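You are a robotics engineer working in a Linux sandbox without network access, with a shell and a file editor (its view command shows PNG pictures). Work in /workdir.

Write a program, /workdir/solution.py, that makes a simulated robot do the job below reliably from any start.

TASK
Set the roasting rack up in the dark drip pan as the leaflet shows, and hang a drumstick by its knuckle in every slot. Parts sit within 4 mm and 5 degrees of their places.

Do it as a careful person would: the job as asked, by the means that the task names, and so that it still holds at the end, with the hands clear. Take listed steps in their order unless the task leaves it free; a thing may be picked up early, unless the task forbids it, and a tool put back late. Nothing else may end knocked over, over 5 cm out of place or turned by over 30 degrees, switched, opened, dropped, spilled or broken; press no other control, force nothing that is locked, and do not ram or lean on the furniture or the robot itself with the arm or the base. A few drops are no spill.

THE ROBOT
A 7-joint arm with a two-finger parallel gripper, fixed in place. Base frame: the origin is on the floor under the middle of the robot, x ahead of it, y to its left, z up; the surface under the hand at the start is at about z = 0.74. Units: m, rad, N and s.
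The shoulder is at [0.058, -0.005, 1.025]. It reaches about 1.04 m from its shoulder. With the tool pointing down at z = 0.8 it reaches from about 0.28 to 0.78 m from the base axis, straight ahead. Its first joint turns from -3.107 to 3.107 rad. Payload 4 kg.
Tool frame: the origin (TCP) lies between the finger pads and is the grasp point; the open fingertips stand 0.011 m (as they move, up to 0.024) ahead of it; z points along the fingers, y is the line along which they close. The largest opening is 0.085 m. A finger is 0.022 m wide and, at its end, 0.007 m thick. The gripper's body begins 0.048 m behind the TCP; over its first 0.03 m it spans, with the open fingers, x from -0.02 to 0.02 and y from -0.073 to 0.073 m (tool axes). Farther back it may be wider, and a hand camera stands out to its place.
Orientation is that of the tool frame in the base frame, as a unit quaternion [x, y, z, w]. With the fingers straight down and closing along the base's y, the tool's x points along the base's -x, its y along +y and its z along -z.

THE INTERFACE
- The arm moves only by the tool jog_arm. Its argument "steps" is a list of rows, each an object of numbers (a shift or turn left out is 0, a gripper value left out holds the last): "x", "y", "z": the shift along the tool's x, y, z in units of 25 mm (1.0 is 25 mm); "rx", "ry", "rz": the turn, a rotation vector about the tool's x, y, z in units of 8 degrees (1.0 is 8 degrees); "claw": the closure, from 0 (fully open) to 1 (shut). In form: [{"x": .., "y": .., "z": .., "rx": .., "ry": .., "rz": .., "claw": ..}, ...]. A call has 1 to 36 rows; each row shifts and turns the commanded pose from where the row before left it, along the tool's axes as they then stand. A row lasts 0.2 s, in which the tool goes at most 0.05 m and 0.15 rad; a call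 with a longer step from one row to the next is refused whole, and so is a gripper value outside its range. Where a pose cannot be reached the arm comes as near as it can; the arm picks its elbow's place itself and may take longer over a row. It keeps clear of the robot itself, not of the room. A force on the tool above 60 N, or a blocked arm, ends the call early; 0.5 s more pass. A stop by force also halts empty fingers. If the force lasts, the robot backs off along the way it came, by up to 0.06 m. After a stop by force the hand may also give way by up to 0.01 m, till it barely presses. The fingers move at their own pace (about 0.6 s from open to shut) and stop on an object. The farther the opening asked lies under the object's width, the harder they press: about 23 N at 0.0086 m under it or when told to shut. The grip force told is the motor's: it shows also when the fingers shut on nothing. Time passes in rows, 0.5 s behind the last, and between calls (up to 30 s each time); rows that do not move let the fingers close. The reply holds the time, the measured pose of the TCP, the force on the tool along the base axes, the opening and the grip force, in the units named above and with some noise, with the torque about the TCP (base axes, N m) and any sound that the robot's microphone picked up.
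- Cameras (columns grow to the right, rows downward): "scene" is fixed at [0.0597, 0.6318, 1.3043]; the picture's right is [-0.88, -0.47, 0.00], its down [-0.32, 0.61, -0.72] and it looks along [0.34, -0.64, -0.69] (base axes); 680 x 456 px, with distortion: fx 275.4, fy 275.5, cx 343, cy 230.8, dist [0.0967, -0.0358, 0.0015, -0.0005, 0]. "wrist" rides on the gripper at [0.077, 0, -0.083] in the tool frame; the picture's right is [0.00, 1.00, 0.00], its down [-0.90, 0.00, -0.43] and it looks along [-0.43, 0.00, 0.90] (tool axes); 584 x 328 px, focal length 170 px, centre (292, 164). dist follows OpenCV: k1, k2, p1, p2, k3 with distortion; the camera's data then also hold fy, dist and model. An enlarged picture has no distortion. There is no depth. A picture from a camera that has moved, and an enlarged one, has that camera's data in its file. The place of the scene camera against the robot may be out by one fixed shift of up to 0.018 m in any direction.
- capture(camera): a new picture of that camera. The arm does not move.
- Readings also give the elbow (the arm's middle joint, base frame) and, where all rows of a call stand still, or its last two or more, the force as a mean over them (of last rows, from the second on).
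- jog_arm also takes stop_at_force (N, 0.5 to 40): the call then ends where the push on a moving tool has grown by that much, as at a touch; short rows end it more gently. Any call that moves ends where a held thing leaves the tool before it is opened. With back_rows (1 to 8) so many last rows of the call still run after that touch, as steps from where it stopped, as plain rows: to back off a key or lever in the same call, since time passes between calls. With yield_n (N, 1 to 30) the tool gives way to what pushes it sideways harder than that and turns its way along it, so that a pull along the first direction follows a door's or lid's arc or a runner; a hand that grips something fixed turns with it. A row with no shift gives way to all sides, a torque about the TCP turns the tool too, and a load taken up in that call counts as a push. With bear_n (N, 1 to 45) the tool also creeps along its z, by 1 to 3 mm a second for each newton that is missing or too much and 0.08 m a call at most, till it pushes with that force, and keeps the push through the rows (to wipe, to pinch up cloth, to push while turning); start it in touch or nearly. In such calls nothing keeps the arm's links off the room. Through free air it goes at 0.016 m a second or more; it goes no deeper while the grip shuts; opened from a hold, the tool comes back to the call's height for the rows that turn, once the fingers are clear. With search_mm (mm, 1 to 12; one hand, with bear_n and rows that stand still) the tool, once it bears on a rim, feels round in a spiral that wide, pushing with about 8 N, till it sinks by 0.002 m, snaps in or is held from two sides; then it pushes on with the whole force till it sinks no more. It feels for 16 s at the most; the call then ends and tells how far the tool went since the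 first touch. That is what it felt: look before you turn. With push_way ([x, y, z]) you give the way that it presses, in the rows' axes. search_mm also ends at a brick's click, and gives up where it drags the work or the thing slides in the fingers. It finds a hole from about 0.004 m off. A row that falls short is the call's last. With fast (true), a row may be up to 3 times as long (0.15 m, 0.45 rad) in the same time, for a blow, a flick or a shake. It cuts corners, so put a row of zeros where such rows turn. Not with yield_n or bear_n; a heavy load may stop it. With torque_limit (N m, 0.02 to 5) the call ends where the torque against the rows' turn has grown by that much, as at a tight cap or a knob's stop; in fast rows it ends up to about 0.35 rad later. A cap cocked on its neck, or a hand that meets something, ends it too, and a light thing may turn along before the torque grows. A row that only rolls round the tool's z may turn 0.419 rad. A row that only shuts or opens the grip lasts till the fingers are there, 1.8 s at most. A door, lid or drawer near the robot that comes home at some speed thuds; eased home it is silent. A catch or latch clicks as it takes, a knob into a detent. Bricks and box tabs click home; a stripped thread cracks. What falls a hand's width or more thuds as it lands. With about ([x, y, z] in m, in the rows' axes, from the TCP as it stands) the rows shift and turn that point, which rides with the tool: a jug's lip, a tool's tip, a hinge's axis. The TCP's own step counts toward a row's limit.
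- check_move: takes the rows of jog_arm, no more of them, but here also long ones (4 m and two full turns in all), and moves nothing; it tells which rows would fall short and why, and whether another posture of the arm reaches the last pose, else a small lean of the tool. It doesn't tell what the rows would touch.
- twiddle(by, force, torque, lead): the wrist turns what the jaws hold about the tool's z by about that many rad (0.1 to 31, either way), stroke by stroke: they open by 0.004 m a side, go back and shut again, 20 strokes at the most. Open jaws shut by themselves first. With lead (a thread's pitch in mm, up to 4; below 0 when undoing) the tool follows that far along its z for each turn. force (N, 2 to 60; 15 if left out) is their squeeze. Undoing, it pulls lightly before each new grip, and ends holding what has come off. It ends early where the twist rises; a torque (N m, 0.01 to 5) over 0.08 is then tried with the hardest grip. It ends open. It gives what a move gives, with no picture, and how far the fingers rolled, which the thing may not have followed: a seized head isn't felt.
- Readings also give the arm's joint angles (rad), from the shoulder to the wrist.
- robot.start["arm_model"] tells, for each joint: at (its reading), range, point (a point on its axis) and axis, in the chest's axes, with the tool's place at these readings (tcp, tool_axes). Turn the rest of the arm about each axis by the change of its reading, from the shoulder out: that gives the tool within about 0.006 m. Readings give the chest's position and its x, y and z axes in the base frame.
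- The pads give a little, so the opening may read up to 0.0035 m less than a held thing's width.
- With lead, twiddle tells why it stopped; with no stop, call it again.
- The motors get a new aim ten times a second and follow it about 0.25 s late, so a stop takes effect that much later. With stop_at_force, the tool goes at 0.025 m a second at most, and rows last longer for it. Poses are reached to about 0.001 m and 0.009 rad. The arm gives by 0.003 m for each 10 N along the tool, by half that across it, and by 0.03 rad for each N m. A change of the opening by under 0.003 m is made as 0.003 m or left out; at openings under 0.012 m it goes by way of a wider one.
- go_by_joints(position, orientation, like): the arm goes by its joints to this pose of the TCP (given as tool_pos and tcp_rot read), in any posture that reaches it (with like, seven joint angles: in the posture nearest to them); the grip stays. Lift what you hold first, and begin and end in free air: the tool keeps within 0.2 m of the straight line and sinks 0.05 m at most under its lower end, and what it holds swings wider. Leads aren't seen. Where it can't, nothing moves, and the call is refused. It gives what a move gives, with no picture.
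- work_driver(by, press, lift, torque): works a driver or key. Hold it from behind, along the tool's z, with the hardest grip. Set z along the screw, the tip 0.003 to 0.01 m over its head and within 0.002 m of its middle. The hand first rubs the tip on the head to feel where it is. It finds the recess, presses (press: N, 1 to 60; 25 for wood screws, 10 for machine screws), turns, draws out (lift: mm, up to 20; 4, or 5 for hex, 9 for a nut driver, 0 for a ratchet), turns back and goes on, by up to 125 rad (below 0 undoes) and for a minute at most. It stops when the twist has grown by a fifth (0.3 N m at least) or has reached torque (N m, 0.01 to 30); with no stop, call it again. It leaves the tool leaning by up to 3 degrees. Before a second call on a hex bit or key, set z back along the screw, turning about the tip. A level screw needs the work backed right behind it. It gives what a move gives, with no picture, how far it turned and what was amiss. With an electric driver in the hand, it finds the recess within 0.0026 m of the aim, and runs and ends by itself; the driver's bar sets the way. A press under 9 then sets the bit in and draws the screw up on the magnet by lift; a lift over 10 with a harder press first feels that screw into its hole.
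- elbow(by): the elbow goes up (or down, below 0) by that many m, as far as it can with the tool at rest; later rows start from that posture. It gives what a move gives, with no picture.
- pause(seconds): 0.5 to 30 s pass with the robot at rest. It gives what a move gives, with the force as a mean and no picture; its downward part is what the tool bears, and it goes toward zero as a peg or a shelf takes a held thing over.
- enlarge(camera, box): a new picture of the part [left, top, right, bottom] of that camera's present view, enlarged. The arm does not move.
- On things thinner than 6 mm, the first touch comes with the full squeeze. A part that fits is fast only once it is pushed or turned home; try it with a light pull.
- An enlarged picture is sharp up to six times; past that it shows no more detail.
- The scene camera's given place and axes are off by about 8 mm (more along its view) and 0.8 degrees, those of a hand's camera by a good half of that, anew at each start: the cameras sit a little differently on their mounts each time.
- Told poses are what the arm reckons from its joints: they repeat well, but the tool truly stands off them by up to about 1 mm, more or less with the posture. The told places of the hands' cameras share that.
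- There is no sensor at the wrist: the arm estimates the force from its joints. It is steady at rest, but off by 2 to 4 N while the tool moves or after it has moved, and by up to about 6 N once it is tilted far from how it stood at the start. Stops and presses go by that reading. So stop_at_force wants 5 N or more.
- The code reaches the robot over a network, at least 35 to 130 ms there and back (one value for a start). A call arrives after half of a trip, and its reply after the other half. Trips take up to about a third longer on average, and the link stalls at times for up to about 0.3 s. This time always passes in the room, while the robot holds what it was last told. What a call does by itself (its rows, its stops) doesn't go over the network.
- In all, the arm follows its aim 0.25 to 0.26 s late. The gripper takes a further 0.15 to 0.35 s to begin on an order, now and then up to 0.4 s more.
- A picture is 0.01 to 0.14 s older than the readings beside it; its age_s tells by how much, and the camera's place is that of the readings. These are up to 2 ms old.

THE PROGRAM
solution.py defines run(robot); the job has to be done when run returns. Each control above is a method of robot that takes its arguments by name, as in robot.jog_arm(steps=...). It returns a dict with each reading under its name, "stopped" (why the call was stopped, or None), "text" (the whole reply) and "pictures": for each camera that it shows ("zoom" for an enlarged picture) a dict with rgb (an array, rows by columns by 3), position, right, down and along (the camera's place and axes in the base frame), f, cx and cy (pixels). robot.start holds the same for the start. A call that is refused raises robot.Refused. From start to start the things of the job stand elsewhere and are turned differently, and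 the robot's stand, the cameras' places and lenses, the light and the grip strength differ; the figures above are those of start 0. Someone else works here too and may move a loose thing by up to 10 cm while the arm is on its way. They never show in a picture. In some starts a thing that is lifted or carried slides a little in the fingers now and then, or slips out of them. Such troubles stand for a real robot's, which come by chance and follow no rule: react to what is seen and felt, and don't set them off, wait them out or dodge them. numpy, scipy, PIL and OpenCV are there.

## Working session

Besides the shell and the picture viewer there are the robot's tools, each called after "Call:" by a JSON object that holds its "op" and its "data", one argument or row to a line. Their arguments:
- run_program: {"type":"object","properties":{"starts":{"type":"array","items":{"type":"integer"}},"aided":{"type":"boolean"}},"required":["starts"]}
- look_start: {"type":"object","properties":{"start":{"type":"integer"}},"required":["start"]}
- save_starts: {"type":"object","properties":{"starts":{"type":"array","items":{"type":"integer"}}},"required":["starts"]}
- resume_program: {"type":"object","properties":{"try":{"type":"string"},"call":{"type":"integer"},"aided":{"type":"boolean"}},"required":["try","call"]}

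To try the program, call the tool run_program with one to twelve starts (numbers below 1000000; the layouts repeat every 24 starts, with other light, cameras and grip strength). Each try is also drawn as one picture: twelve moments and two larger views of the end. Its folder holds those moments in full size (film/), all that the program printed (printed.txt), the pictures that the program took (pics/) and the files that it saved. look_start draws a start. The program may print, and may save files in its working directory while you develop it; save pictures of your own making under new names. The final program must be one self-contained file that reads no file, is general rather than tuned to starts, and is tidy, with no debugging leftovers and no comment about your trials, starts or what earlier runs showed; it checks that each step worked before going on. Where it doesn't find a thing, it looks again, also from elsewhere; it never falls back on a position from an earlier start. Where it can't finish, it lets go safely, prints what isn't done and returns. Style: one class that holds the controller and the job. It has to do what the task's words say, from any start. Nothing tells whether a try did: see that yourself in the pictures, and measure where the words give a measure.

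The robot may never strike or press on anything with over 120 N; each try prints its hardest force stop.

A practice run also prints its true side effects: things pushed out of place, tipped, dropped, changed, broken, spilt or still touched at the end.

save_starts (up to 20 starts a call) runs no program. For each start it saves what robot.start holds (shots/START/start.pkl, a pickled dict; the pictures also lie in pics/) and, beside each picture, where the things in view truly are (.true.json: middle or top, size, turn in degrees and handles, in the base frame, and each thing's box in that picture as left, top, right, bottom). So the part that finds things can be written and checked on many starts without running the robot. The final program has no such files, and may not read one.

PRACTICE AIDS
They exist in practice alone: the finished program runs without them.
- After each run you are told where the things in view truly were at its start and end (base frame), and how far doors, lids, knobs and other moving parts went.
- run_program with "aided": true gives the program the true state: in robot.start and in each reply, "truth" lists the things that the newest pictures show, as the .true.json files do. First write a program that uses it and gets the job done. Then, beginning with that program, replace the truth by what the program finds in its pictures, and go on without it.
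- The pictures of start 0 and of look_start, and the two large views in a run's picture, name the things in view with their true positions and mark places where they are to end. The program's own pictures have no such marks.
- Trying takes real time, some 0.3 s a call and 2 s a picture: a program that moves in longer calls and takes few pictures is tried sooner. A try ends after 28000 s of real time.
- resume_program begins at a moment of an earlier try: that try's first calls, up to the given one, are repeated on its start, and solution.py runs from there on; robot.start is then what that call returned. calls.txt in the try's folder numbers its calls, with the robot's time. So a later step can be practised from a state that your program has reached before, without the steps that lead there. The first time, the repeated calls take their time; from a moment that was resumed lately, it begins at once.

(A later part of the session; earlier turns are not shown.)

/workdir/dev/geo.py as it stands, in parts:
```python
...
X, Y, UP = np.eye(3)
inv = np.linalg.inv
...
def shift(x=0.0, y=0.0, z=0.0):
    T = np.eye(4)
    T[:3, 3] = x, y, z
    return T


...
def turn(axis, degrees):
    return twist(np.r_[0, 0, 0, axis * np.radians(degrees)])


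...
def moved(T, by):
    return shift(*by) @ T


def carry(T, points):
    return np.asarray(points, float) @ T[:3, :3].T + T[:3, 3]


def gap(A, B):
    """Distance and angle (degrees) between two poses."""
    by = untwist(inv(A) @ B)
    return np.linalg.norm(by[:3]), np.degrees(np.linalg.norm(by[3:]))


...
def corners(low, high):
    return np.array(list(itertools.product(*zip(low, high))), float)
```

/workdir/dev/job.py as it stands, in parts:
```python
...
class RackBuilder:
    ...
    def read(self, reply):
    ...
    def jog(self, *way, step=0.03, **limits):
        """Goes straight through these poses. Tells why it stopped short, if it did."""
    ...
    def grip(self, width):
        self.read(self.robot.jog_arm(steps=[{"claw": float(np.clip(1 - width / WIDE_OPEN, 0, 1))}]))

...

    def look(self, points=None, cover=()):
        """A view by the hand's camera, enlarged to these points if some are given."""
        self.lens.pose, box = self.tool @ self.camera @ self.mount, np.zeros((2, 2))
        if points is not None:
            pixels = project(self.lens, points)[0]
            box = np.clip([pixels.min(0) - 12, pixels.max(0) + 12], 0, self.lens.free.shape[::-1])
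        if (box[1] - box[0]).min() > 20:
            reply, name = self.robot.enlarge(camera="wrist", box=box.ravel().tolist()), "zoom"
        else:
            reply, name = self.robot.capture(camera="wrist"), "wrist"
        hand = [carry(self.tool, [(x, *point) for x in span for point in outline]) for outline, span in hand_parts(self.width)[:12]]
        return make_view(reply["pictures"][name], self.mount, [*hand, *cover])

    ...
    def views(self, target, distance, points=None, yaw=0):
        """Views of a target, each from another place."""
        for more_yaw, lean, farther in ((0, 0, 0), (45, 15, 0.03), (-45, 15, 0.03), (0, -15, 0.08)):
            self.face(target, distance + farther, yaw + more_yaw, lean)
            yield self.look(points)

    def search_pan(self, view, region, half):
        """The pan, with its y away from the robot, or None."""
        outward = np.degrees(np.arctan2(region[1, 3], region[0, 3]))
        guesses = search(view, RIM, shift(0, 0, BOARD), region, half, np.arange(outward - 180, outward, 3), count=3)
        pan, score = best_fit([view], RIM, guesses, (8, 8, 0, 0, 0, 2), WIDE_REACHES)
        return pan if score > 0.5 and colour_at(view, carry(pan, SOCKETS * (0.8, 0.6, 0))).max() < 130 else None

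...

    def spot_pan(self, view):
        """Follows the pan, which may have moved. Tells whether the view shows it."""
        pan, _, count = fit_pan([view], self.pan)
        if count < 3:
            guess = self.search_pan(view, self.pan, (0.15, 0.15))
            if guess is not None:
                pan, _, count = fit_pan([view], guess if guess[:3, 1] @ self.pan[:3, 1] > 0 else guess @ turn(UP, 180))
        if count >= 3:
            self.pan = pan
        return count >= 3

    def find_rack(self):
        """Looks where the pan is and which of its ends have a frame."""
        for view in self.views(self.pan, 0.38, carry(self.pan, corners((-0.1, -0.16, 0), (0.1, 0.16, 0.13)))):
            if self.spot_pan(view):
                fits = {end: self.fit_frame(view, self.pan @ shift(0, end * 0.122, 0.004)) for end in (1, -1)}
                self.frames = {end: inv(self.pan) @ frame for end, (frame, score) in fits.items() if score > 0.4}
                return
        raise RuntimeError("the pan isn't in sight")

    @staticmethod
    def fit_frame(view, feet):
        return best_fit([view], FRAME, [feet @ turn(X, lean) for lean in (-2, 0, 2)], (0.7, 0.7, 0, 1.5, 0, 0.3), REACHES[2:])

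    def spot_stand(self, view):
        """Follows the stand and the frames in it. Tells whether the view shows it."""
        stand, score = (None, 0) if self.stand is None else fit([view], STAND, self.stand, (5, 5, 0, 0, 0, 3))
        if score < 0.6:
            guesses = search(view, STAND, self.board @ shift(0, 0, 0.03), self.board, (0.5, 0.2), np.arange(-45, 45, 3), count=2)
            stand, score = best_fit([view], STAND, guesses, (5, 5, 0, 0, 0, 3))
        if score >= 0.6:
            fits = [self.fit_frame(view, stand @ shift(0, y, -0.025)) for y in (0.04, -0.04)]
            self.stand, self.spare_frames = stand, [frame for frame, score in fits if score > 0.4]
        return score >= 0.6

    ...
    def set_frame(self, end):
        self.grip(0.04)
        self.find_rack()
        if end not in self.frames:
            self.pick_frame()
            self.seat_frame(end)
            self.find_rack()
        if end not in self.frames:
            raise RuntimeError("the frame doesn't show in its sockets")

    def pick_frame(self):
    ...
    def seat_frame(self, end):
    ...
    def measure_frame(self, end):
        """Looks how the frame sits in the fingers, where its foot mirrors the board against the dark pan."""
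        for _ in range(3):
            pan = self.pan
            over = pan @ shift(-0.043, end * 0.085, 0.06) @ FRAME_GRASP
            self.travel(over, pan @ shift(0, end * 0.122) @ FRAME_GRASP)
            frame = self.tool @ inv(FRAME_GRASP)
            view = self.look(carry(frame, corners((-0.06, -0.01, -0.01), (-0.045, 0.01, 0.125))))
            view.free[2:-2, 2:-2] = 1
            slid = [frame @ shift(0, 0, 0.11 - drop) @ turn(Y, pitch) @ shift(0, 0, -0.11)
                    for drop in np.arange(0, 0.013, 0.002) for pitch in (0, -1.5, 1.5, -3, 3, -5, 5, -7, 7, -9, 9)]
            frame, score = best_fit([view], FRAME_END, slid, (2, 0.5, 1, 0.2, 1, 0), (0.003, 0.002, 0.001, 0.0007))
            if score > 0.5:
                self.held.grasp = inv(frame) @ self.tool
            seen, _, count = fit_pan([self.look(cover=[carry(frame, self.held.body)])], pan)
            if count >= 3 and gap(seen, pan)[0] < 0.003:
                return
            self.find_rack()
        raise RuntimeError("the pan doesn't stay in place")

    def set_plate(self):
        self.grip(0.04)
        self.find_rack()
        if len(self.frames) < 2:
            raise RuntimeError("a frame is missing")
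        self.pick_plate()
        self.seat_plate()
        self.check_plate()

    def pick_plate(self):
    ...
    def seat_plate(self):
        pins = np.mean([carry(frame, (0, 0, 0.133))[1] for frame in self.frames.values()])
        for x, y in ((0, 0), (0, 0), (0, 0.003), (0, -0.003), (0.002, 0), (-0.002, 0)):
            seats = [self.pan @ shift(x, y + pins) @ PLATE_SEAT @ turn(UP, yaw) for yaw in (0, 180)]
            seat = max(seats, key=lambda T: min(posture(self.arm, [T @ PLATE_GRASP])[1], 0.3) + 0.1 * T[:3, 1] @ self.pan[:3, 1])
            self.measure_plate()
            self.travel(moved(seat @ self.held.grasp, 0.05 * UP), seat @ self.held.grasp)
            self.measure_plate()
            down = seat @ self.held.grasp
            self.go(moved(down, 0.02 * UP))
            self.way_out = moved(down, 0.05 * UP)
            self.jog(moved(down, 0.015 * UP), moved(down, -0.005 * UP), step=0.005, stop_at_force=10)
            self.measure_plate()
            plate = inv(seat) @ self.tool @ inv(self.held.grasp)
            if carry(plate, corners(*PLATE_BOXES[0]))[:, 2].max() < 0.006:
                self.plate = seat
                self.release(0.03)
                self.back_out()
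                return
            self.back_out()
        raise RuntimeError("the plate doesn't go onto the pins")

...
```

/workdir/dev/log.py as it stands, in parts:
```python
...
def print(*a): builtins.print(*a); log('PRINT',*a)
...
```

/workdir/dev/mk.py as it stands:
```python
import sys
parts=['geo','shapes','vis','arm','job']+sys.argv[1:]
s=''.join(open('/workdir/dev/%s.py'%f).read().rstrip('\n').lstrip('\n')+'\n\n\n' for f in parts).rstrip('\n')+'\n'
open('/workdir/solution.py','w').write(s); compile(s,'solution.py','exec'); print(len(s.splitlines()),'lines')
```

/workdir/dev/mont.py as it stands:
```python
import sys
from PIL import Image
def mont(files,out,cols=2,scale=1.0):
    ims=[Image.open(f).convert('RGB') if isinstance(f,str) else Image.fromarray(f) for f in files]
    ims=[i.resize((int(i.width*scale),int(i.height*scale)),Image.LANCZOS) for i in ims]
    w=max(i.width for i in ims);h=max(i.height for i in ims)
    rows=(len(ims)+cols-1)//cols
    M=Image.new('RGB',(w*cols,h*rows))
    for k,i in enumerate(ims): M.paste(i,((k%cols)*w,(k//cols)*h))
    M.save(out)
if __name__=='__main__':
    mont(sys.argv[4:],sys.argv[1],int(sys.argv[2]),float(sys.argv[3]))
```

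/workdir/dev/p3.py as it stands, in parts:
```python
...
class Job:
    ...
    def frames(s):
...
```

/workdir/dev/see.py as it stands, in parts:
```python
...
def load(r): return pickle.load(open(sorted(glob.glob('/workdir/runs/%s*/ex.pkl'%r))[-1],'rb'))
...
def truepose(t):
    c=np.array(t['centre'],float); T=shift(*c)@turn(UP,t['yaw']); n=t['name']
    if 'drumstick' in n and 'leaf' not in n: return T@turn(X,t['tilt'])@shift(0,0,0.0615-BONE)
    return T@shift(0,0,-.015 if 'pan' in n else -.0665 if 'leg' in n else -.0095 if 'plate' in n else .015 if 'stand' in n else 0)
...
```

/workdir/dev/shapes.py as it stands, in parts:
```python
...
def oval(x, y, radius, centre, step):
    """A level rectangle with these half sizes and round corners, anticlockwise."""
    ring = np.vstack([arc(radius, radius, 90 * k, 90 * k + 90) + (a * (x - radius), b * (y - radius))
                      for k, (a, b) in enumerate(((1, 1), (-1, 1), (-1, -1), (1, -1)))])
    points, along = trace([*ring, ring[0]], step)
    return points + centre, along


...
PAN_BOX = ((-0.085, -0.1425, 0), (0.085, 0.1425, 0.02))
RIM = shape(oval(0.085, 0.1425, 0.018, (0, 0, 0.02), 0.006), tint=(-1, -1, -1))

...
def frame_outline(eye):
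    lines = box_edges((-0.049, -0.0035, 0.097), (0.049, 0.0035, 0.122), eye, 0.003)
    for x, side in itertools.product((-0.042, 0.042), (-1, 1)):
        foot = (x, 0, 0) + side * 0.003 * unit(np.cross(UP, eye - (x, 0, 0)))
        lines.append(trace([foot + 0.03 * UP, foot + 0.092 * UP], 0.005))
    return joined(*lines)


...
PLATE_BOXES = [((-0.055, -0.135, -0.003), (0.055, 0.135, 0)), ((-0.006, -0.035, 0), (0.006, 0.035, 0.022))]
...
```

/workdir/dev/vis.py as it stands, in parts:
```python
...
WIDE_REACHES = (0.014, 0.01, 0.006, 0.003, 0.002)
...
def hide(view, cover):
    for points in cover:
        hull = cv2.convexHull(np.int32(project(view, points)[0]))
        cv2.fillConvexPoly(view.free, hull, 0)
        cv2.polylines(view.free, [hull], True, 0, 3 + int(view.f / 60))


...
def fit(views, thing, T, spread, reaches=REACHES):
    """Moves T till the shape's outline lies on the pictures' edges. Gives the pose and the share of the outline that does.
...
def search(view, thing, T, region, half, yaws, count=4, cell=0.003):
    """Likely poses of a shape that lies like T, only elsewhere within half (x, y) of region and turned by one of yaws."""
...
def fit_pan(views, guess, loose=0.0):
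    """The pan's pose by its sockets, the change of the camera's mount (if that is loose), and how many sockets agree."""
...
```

View /workdir/m1.png

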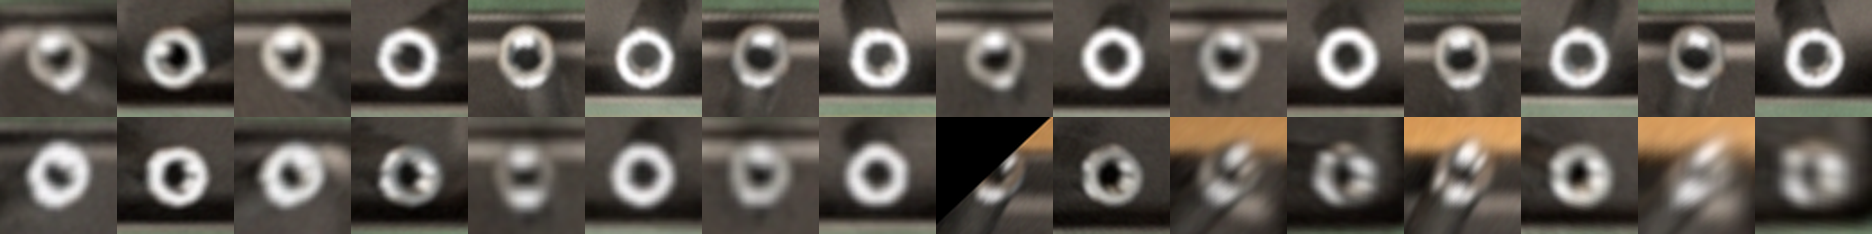

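```bash
cd /workdir/dev; cat > ed.py <<'E'
def sub(f,a,b,n=1):
    p='/workdir/dev/%s.py'%f; s=open(p).read()
    assert s.count(a)>=1,('missing',a[:60]); assert n!=1 or s.count(a)==1,('many',a[:60])
    open(p,'w').write(s.replace(a,b))
def method(f,name,new):
    """replace a def (any indent) by new text ('' deletes)"""
    import re
    p='/workdir/dev/%s.py'%f; s=open(p).read()
    m=re.search(r'^( *)def %s\('%name,s,re.M); ind=m.group(1)
    e=re.search(r'\n+(?=^ {0,%d}\S)'%len(ind),s[m.end():],re.M); end=m.end()+e.start() if e else len(s)
    if new: s=s[:m.start()]+new.strip('\n')+s[end:]
    else: s=s[:m.start()]+s[end:].lstrip('\n')
    open(p,'w').write(s)
E
python - <<'E'
from ed import *
sub('shapes','oval(0.085, 0.1425, 0.018, (0, 0, 0.02), 0.006)','oval(0.0827, 0.1394, 0.0174, (0, 0, 0.0186), 0.006)')
sub('shapes','foot + 0.092 * UP], 0.005)','foot + 0.092 * UP], 0.003)')
method('job','spot_pan','''
    def spot_pan(self, view):
        """Follows the pan, which may have moved. Tells whether the view shows it."""
        pan, score = fit([view], RIM, self.pan, (8, 8, 0, 0, 0, 2), WIDE_REACHES)
        if score < 0.65:
            pan = self.search_pan(view, self.pan, (0.15, 0.15))
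        if pan is not None:
            self.pan = fit_pan([view], pan if pan[:3, 1] @ self.pan[:3, 1] > 0 else pan @ turn(UP, 180))[0]
        return pan is not None
''')
method('job','find_rack','''
    def find_rack(self):
        """Looks where the pan is, and whether the frames that were set in it stand there."""
        standing = {}
        for view in self.views(self.pan, 0.33, carry(self.pan, corners((-0.07, -0.14, 0), (0.07, 0.14, 0.13))), yaw=80):
            if self.spot_pan(view):
                fits = {end: self.fit_frame(view, self.pan @ shift(0, end * 0.122, 0.004)) for end in self.frames}
                standing.update({end: inv(self.pan) @ frame for end, (frame, score) in fits.items() if score > 0.55})
                self.frames.update(standing)
                if len(standing) == len(self.frames):
                    return
        self.frames = standing
        raise RuntimeError("the pan or a frame in it isn't in sight")
''')
sub('job','''            self.seat_frame(end)
            self.find_rack()
        if end not in self.frames:
            raise RuntimeError("the frame doesn't show in its sockets")
''','''            self.seat_frame(end)
            self.find_rack()
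''')
sub('job','''        self.grip(0.04)
        self.find_rack()
        if end not in self.frames:''','''        self.grip(0.04)
        if end not in self.frames:''')
sub('job','''            self.seat_frame(end)
            self.find_rack()
''','''            self.seat_frame(end)
        self.find_rack()
''')
sub('job','''        self.grip(0.04)
        self.find_rack()
        if len(self.frames) < 2:''','''        if len(self.frames) < 2:''')
sub('job','''        self.pick_plate()
''','''        self.grip(0.04)
        self.pick_plate()
''')
sub('job','''            seen, _, count = fit_pan([self.look(cover=[carry(frame, self.held.body)])], pan)
            if count >= 3 and gap(seen, pan)[0] < 0.003:''','''            hide(view, [carry(frame, self.held.body)])
            seen, score = fit([view], RIM, pan, (3, 3, 0, 0, 0, 0.5))
            if score > 0.5 and gap(seen, pan)[0] < 0.003:''')
sub('job','if score > 0.4]\n        return score >= 0.6','if score > 0.55]\n        return score >= 0.6')
sub('job','''            if carry(plate, corners(*PLATE_BOXES[0]))[:, 2].max() < 0.006:''','''            if touched and carry(plate, corners(*PLATE_BOXES[0]))[:, 2].max() < 0.006:''')
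sub('job','''            self.jog(moved(down, 0.015 * UP), moved(down, -0.005 * UP), step=0.005, stop_at_force=10)''','''            touched = self.jog(moved(down, 0.015 * UP), moved(down, -0.008 * UP), step=0.005, stop_at_force=10)''')
sub('job','def look(self, points=None, cover=()):','def look(self, points=None):')
sub('job','[*hand, *cover])','hand)')
E
python mk.py log
```

```text
1243 lines
```

Call:
{"op": "run_program", "data": {
  "starts": [7],
  "aided": true
}}

```text
start 7: the program ran to its end; ended at 1188 s after 565 calls; force stops 0; side effects: none; picture: runs/018_start7/film.png
truly, at the start (base frame, m): dark drip pan middle [0.551, 0.304, 0.767], turned -46.0 degrees; steel leg frame middle [0.788, 0.046, 0.824], turned -46.0 degrees; steel leg frame middle [0.845, 0.102, 0.824], turned -46.0 degrees; slotted steel plate middle [0.219, 0.561, 0.764], turned -138.0 degrees; chicken drumstick middle [0.336, 0.365, 0.77], turned 48.0 degrees; chicken drumstick middle [0.392, 0.412, 0.77], turned 45.0 degrees; chicken drumstick middle [0.442, 0.463, 0.77], turned 40.0 degrees; chicken drumstick middle [0.501, 0.516, 0.77], turned 44.0 degrees; chicken drumstick middle [0.611, 0.088, 0.77], turned -140.0 degrees; chicken drumstick middle [0.655, 0.142, 0.77], turned -134.0 degrees; chicken drumstick middle [0.716, 0.192, 0.77], turned -136.0 degrees; chicken drumstick middle [0.766, 0.242, 0.77], turned -132.0 degrees; green cutting board middle [0.551, 0.304, 0.746], turned -46.0 degrees; frame stand middle [0.818, 0.076, 0.767], turned -46.0 degrees
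truly, at the end (base frame, m): dark drip pan middle [0.551, 0.305, 0.767], turned -46.0 degrees; steel leg frame middle [0.464, 0.219, 0.822], turned -46.0 degrees; steel leg frame middle [0.638, 0.39, 0.822], turned -46.0 degrees; slotted steel plate middle [0.551, 0.303, 0.89], turned 134.0 degrees; chicken drumstick middle [0.466, 0.271, 0.834], turned 45.0 degrees; chicken drumstick middle [0.505, 0.309, 0.834], turned 43.0 degrees; chicken drumstick middle [0.545, 0.35, 0.834], turned 44.0 degrees; chicken drumstick middle [0.586, 0.389, 0.834], turned 54.0 degrees; chicken drumstick middle [0.517, 0.22, 0.834], turned -150.0 degrees; chicken drumstick middle [0.557, 0.259, 0.834], turned -154.0 degrees; chicken drumstick middle [0.597, 0.299, 0.834], turned -153.0 degrees; chicken drumstick middle [0.637, 0.338, 0.834], turned -134.0 degrees; green cutting board middle [0.551, 0.304, 0.746], turned -46.0 degrees; drumstick rack leaflet middle [0.761, 0.54, 0.873], turned -55.0 degrees; frame stand middle [0.818, 0.076, 0.767], turned -45.0 degrees
Trouble with a drumstick: no drumstick is in reach
Trouble with a drumstick: no drumstick is in reach
Trouble with a drumstick: the drumsticks don't stay in place
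Trouble with a drumstick: the drumsticks don't stay in place
Trouble with a drumstick: no drumstick is in reach
Not done: a drumstick.
Done: the rack stands and eight drumsticks hang in it.
```

```bash
cd /workdir; cat > dev/end.py <<'E'
# end.py RUN... : final state in pan axes from the last pictures' truth
import sys; runs=sys.argv[1:]; __name__='x'; exec(open('/workdir/dev/see.py').read())
for r in runs:
  for d in sorted(glob.glob('/workdir/runs/%s*/'%r)):
    D=pickle.load(open(d+'ex.pkl','rb')); last={}
    if not D['pics'][-1]['truth']: continue
    for p in D['pics']:
        for n in {t['name'] for t in p['truth']}: last[n]=[t for t in p['truth'] if t['name']==n]
    P=truepose(last['dark drip pan'][0]); c=lambda t:np.rint(1000*carry(inv(P),t['centre'])).astype(int)
    print(d.split('/')[-2],'plate',c(last['slotted steel plate'][0]),'frames',*[c(t) for t in last['steel leg frame']],'sticks',' '.join('%d/%d'%tuple(c(t)[:2])+('' if abs(c(t)[2]-82)<3 and t['tilt']<4 else '!z%d t%d'%(c(t)[2],t['tilt'])) for t in sorted(last['chicken drumstick'],key=lambda t:(c(t)[0]>0,-c(t)[1]))))
E
python dev/end.py 018; sed -n 8,112p runs/018_start7/log.txt | cut -c1-130; tail -1 runs/018_start7/log.txt
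```

```text
018_start7 plate [  1  -1 138] frames [   1 -122   70] [ -1 122  70] sticks -36/84 -37/27 -35/-30 -35/-85 36/85 36/29 37/-28 38/-84
set_frame [1] t=30 call=15
pick_frame [] t=33 call=16
    fit 8 STAND spot_stand 0.81 [ 2.3 -0.9  0.   0.   0.   0.6] 
    fit 8 FRAME fit_frame 0.73 [ 1.6  1.6 -0.5  2.1  0.   0.5] 
    fit 8 FRAME fit_frame 0.68 [ 1.8  1.4 -0.5  1.8  0.   0.6] 
    fit 9 STAND spot_stand 0.83 [ 2.7 -1.2  0.   0.   0.   0.4] 
    fit 9 FRAME fit_frame 0.80 [ 2.4  1.2 -0.5  1.7  0.   0.5] 
    fit 9 FRAME fit_frame 0.71 [ 2.   1.  -0.5  1.5  0.   0.2] 
    took w 6.8 F 29.8
seat_frame [1] t=47 call=24
    fit 10 FRAME_END measure_frame 0.94 [ 1.5  0.7 -0.4 -0.   1.   0.5] 
    fit 10 RIM measure_frame 0.86 [0.8 1.  0.  0.  0.  0.4] 
    fit 11 RIM spot_pan 0.87 [ 2.2  0.9  0.   0.   0.  -0.7] 
    fit 11 RIM spot_pan 4.00 [ 2.1  0.6  0.   0.   0.  -0.7] 
    fit 11 FRAME fit_frame 0.54 [ 2.6  0.2  0.5 -0.   0.  -0.6] 
    fit 12 RIM spot_pan 0.95 [ 2.   1.1  0.   0.   0.  -0.7] 
    fit 12 RIM spot_pan 4.00 [ 2.   1.   0.   0.   0.  -0.7] 
    fit 12 FRAME fit_frame 0.79 [ 2.7  0.6  0.5 -0.   0.  -0.7] 
set_frame [-1] t=66 call=37
pick_frame [] t=67 call=38
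    fit 13 STAND spot_stand 0.82 [ 2.5 -0.4  0.   0.   0.   0.4] 
    fit 13 FRAME fit_frame 0.28 [ 1.1 82.3 -0.5  2.5  0.   0.4] 
    fit 13 FRAME fit_frame 0.74 [ 1.9  2.  -0.5  2.   0.   0.5] 
    fit 14 STAND spot_stand 0.91 [ 2.1 -0.9  0.   0.   0.   0.3] 
    fit 14 FRAME fit_frame 0.13 [ 1.2 81.6 -0.5  2.4  0.   0.3] 
    fit 14 FRAME fit_frame 0.81 [ 1.5  1.3 -0.5  1.6  0.   0.4] 
    took w 6.8 F 29.5
seat_frame [-1] t=83 call=46
    fit 15 FRAME_END measure_frame 0.75 [ 3.1 -0.  -1.2  0.2  0.7  0.2] 
    fit 15 RIM measure_frame 0.83 [ 0.7  0.3  0.   0.   0.  -0.7] 
    fit 16 RIM spot_pan 0.86 [1.8 0.8 0.  0.  0.  0.1] 
    fit 16 RIM spot_pan 4.00 [1.6 0.6 0.  0.  0.  0.2] 
    fit 16 FRAME fit_frame 0.64 [ 2.4 -0.   0.5  0.  -0.  -0.7] 
    fit 16 FRAME fit_frame 0.72 [1.4 0.3 0.5 1.2 0.  0.1] 
set_plate [] t=99 call=57
pick_plate [] t=100 call=58
    fit 17 PLATE spot_plate 0.81 [-1.1  1.4  0.1 -0.6 -0.5 -0.6] 
    fit 18 PLATE spot_plate 0.91 [-1.3  1.7  1.3  0.  -0.1 -0.5] 
    took w 12.0 F 30.0
seat_plate [] t=120 call=66
    fit 19 PLATE measure_plate 0.93 [-1.5  1.4  0.5  0.2 -0.2  0. ] 
    fit 20 PLATE measure_plate 0.95 [-2.  -0.2  1.1 -0.3 -0.   0.3] 
    STOP 128.2 stopped in row 6: the force on the tool changed by as much as was asked; the commanded pose now lies on the row's l
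    fit 21 PLATE measure_plate 0.92 [-1.3 -0.2  0.5 -0.1  0.   0.4] 
    fit 23 PLATE check_plate 0.83 [-1.7 -0.1  0.8 -0.   0.3  0.3] 
    fit 23 RIM check_plate 4.00 [1.6 0.6 0.  0.  0.  0.3] 
    plate off [ 0.7 -1.3  0.3  0.  -0.3  0. ]
hang [-1, 0.084] t=154 call=83
    sticks 24 6 true 8 [147, 73, 1, 1, 9, 9, 9, 9]
    took w 43.2 F 17.8
    fit 25 STICK measure_stick 0.74 [ 0.6 -3.   1.1 -0.9  0.4  0.4] 
    inhand [-0.2 -3.5  0.2 -4.7  0.5  0.3]
    plan tilt 16 roll -10 m 0.59
    fit 26 STICK measure_stick 0.84 [ 1.3 -4.6  0.7 -1.9 -3.2  1.1] 
    inhand [ 0.6 -3.3 -0.3 -5.2 -0.   0.5]
    fit 26 PLATE follow_plate 0.66 [-1.2 -0.4  0.5  0.   0.   0.4] 
    plan tilt 16 roll -10 m 0.59
    fit 27 STICK measure_stick 0.85 [ 1.7 -1.6  0.8  0.9 -2.3  1.8] 
    inhand [ 0.7 -1.2  0.3 -3.  -0.2  1. ]
    fit 28 KNUCKLE find_knuckle 0.64 [ 0.7 -6.   0.5  0.   0.  13.1] 
hang [-1, 0.028] t=192 call=105
    sticks 29 7 true 7 [1, 1, 1, 9, 9, 9, 9]
    took w 43.2 F 17.9
    fit 30 STICK measure_stick 0.72 [ 1.  -1.3 -0.2  1.5 -0.4  0. ] 
    inhand [ 0.7 -1.7 -1.4 -2.1 -0.9  0.3]
    plan tilt 16 roll 0 m 0.43
    fit 31 STICK measure_stick 0.88 [ 0.4 -2.1  0.9 -1.1  0.7 -0.5] 
    inhand [-0.4 -1.  -0.8 -4.4 -0.1  0. ]
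    fit 31 PLATE follow_plate 0.66 [-1.1 -0.3  0.5  0.   0.   0.3] 
    plan tilt 16 roll 0 m 0.46
    fit 32 STICK measure_stick 0.81 [ 0.7 -2.   0.7  0.6 -0.7 -0.5] 
    inhand [ 0.2 -1.1 -0.5 -2.9 -0.7  0.4]
    fit 33 KNUCKLE find_knuckle 0.75 [ 1.7 -5.9 -0.4 -1.   0.2 20.2] 
hang [-1, -0.028] t=223 call=128
    sticks 34 6 true 6 [1, 1, 9, 9, 9, 9]
    took w 43.2 F 17.7
    fit 35 STICK measure_stick 0.72 [ 1.1 -0.3  0.8  1.7 -0.6 -0.4] 
    inhand [ 0.6 -0.7 -0.5 -2.3 -0.8  0.2]
    plan tilt 16 roll 0 m 0.49
    fit 36 STICK measure_stick 0.90 [-0.1 -2.9  1.2 -1.1  0.6  0.1] 
    inhand [-0.2 -2.7  0.1 -4.4 -0.1 -0.3]
    fit 36 PLATE follow_plate 0.61 [-3.   0.2  0.5  0.   0.   0.4] 
    plan tilt 16 roll 0 m 0.50
    fit 37 STICK measure_stick 0.85 [ 0.8 -1.4  0.9  0.6 -0.5  0.7] 
    inhand [ 0.2 -0.3 -0.1 -2.9 -0.6  0.2]
    fit 38 KNUCKLE find_knuckle 0.72 [ 2.2 -3.8 -0.3 -2.   0.3 16.3] 
hang [-1, -0.084] t=254 call=151
    sticks 39 5 true 5 [1, 9, 9, 9, 9]
    took w 43.2 F 17.8
    fit 40 STICK measure_stick 0.76 [-0.1 -3.   0.8 -1.3  1.3  0. ] 
    inhand [-0.7 -3.9  1.2 -4.8  0.3 -0.1]
    plan tilt 20 roll 0 m 0.39
    fit 41 STICK measure_stick 0.85 [ 0.1 -3.8  1.2 -1.1 -0.6 -0.1] 
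    inhand [-0.3 -3.4  1.3 -4.8 -0.1  0.1]
    fit 41 PLATE follow_plate 0.61 [-1.4  0.4  0.5  0.   0.   0.5] 
    plan tilt 20 roll -0 m 0.40
    fit 42 STICK measure_stick 0.84 [-0.7 -3.5  1.5 -0.8  0.3  0.2] 
    inhand [-0.7 -3.2  1.5 -4.6  0.4 -0.1]
    fit 43 KNUCKLE find_knuckle 0.67 [ 1.5 -5.3 -0.4 -1.   0.2 22.8] 
dress [-1] t=285 call=174
    fit 44 PLATE follow_plate 0.76 [-1.3  0.2  0.5  0.   0.   0.3] 
    fit 44 KNUCKLE find_knuckle 0.76 [ 0.1 -1.8  0.5  0.   0.   0.5] 
    fit 44 KNUCKLE find_knuckle 0.84 [ 0.7 -1.5  0.5  0.   0.   2.3] 
    fit 44 KNUCKLE find_knuckle 0.95 [ 0.3 -2.   0.5  0.   0.  -0.6] 
    fit 44 KNUCKLE find_knuckle 0.97 [-0.  -0.7  0.5  0.   0.  -4.6] 
END t=1187 calls=565 pics=178 real=1042 cpu=119
```

```bash
cd /workdir; ls dev runs; wc -l dev/{geo,shapes,vis,arm,job,log,mk}.py
```

```text
dev:
arm.py
base.py
core.py
ed.py
end.py
ex1.py
exh.py
geo.py
job.py
kin.py
lab.py
log.py
mk.py
mont.py
mounts.pkl
multi.py
p1.py
p2.py
p3.py
plan_test.py
proto.py
see.py
shapes.py
show.py
vis.py

runs:
002_start0
003_start9
004_start9
005_start9
006_start9
007_start9
008_start9
009_start9
010_start9
011_start2
012_start0
012_start1
012_start4
013_start0
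013_start1
013_start4
014_start1
015_start0
015_start4
015_start5
015_start6
015_start7
016_start7
017_start7
018_start7
   74 dev/geo.py
  127 dev/shapes.py
  196 dev/vis.py
  101 dev/arm.py
  661 dev/job.py
   84 dev/log.py
    4 dev/mk.py
 1247 total
```

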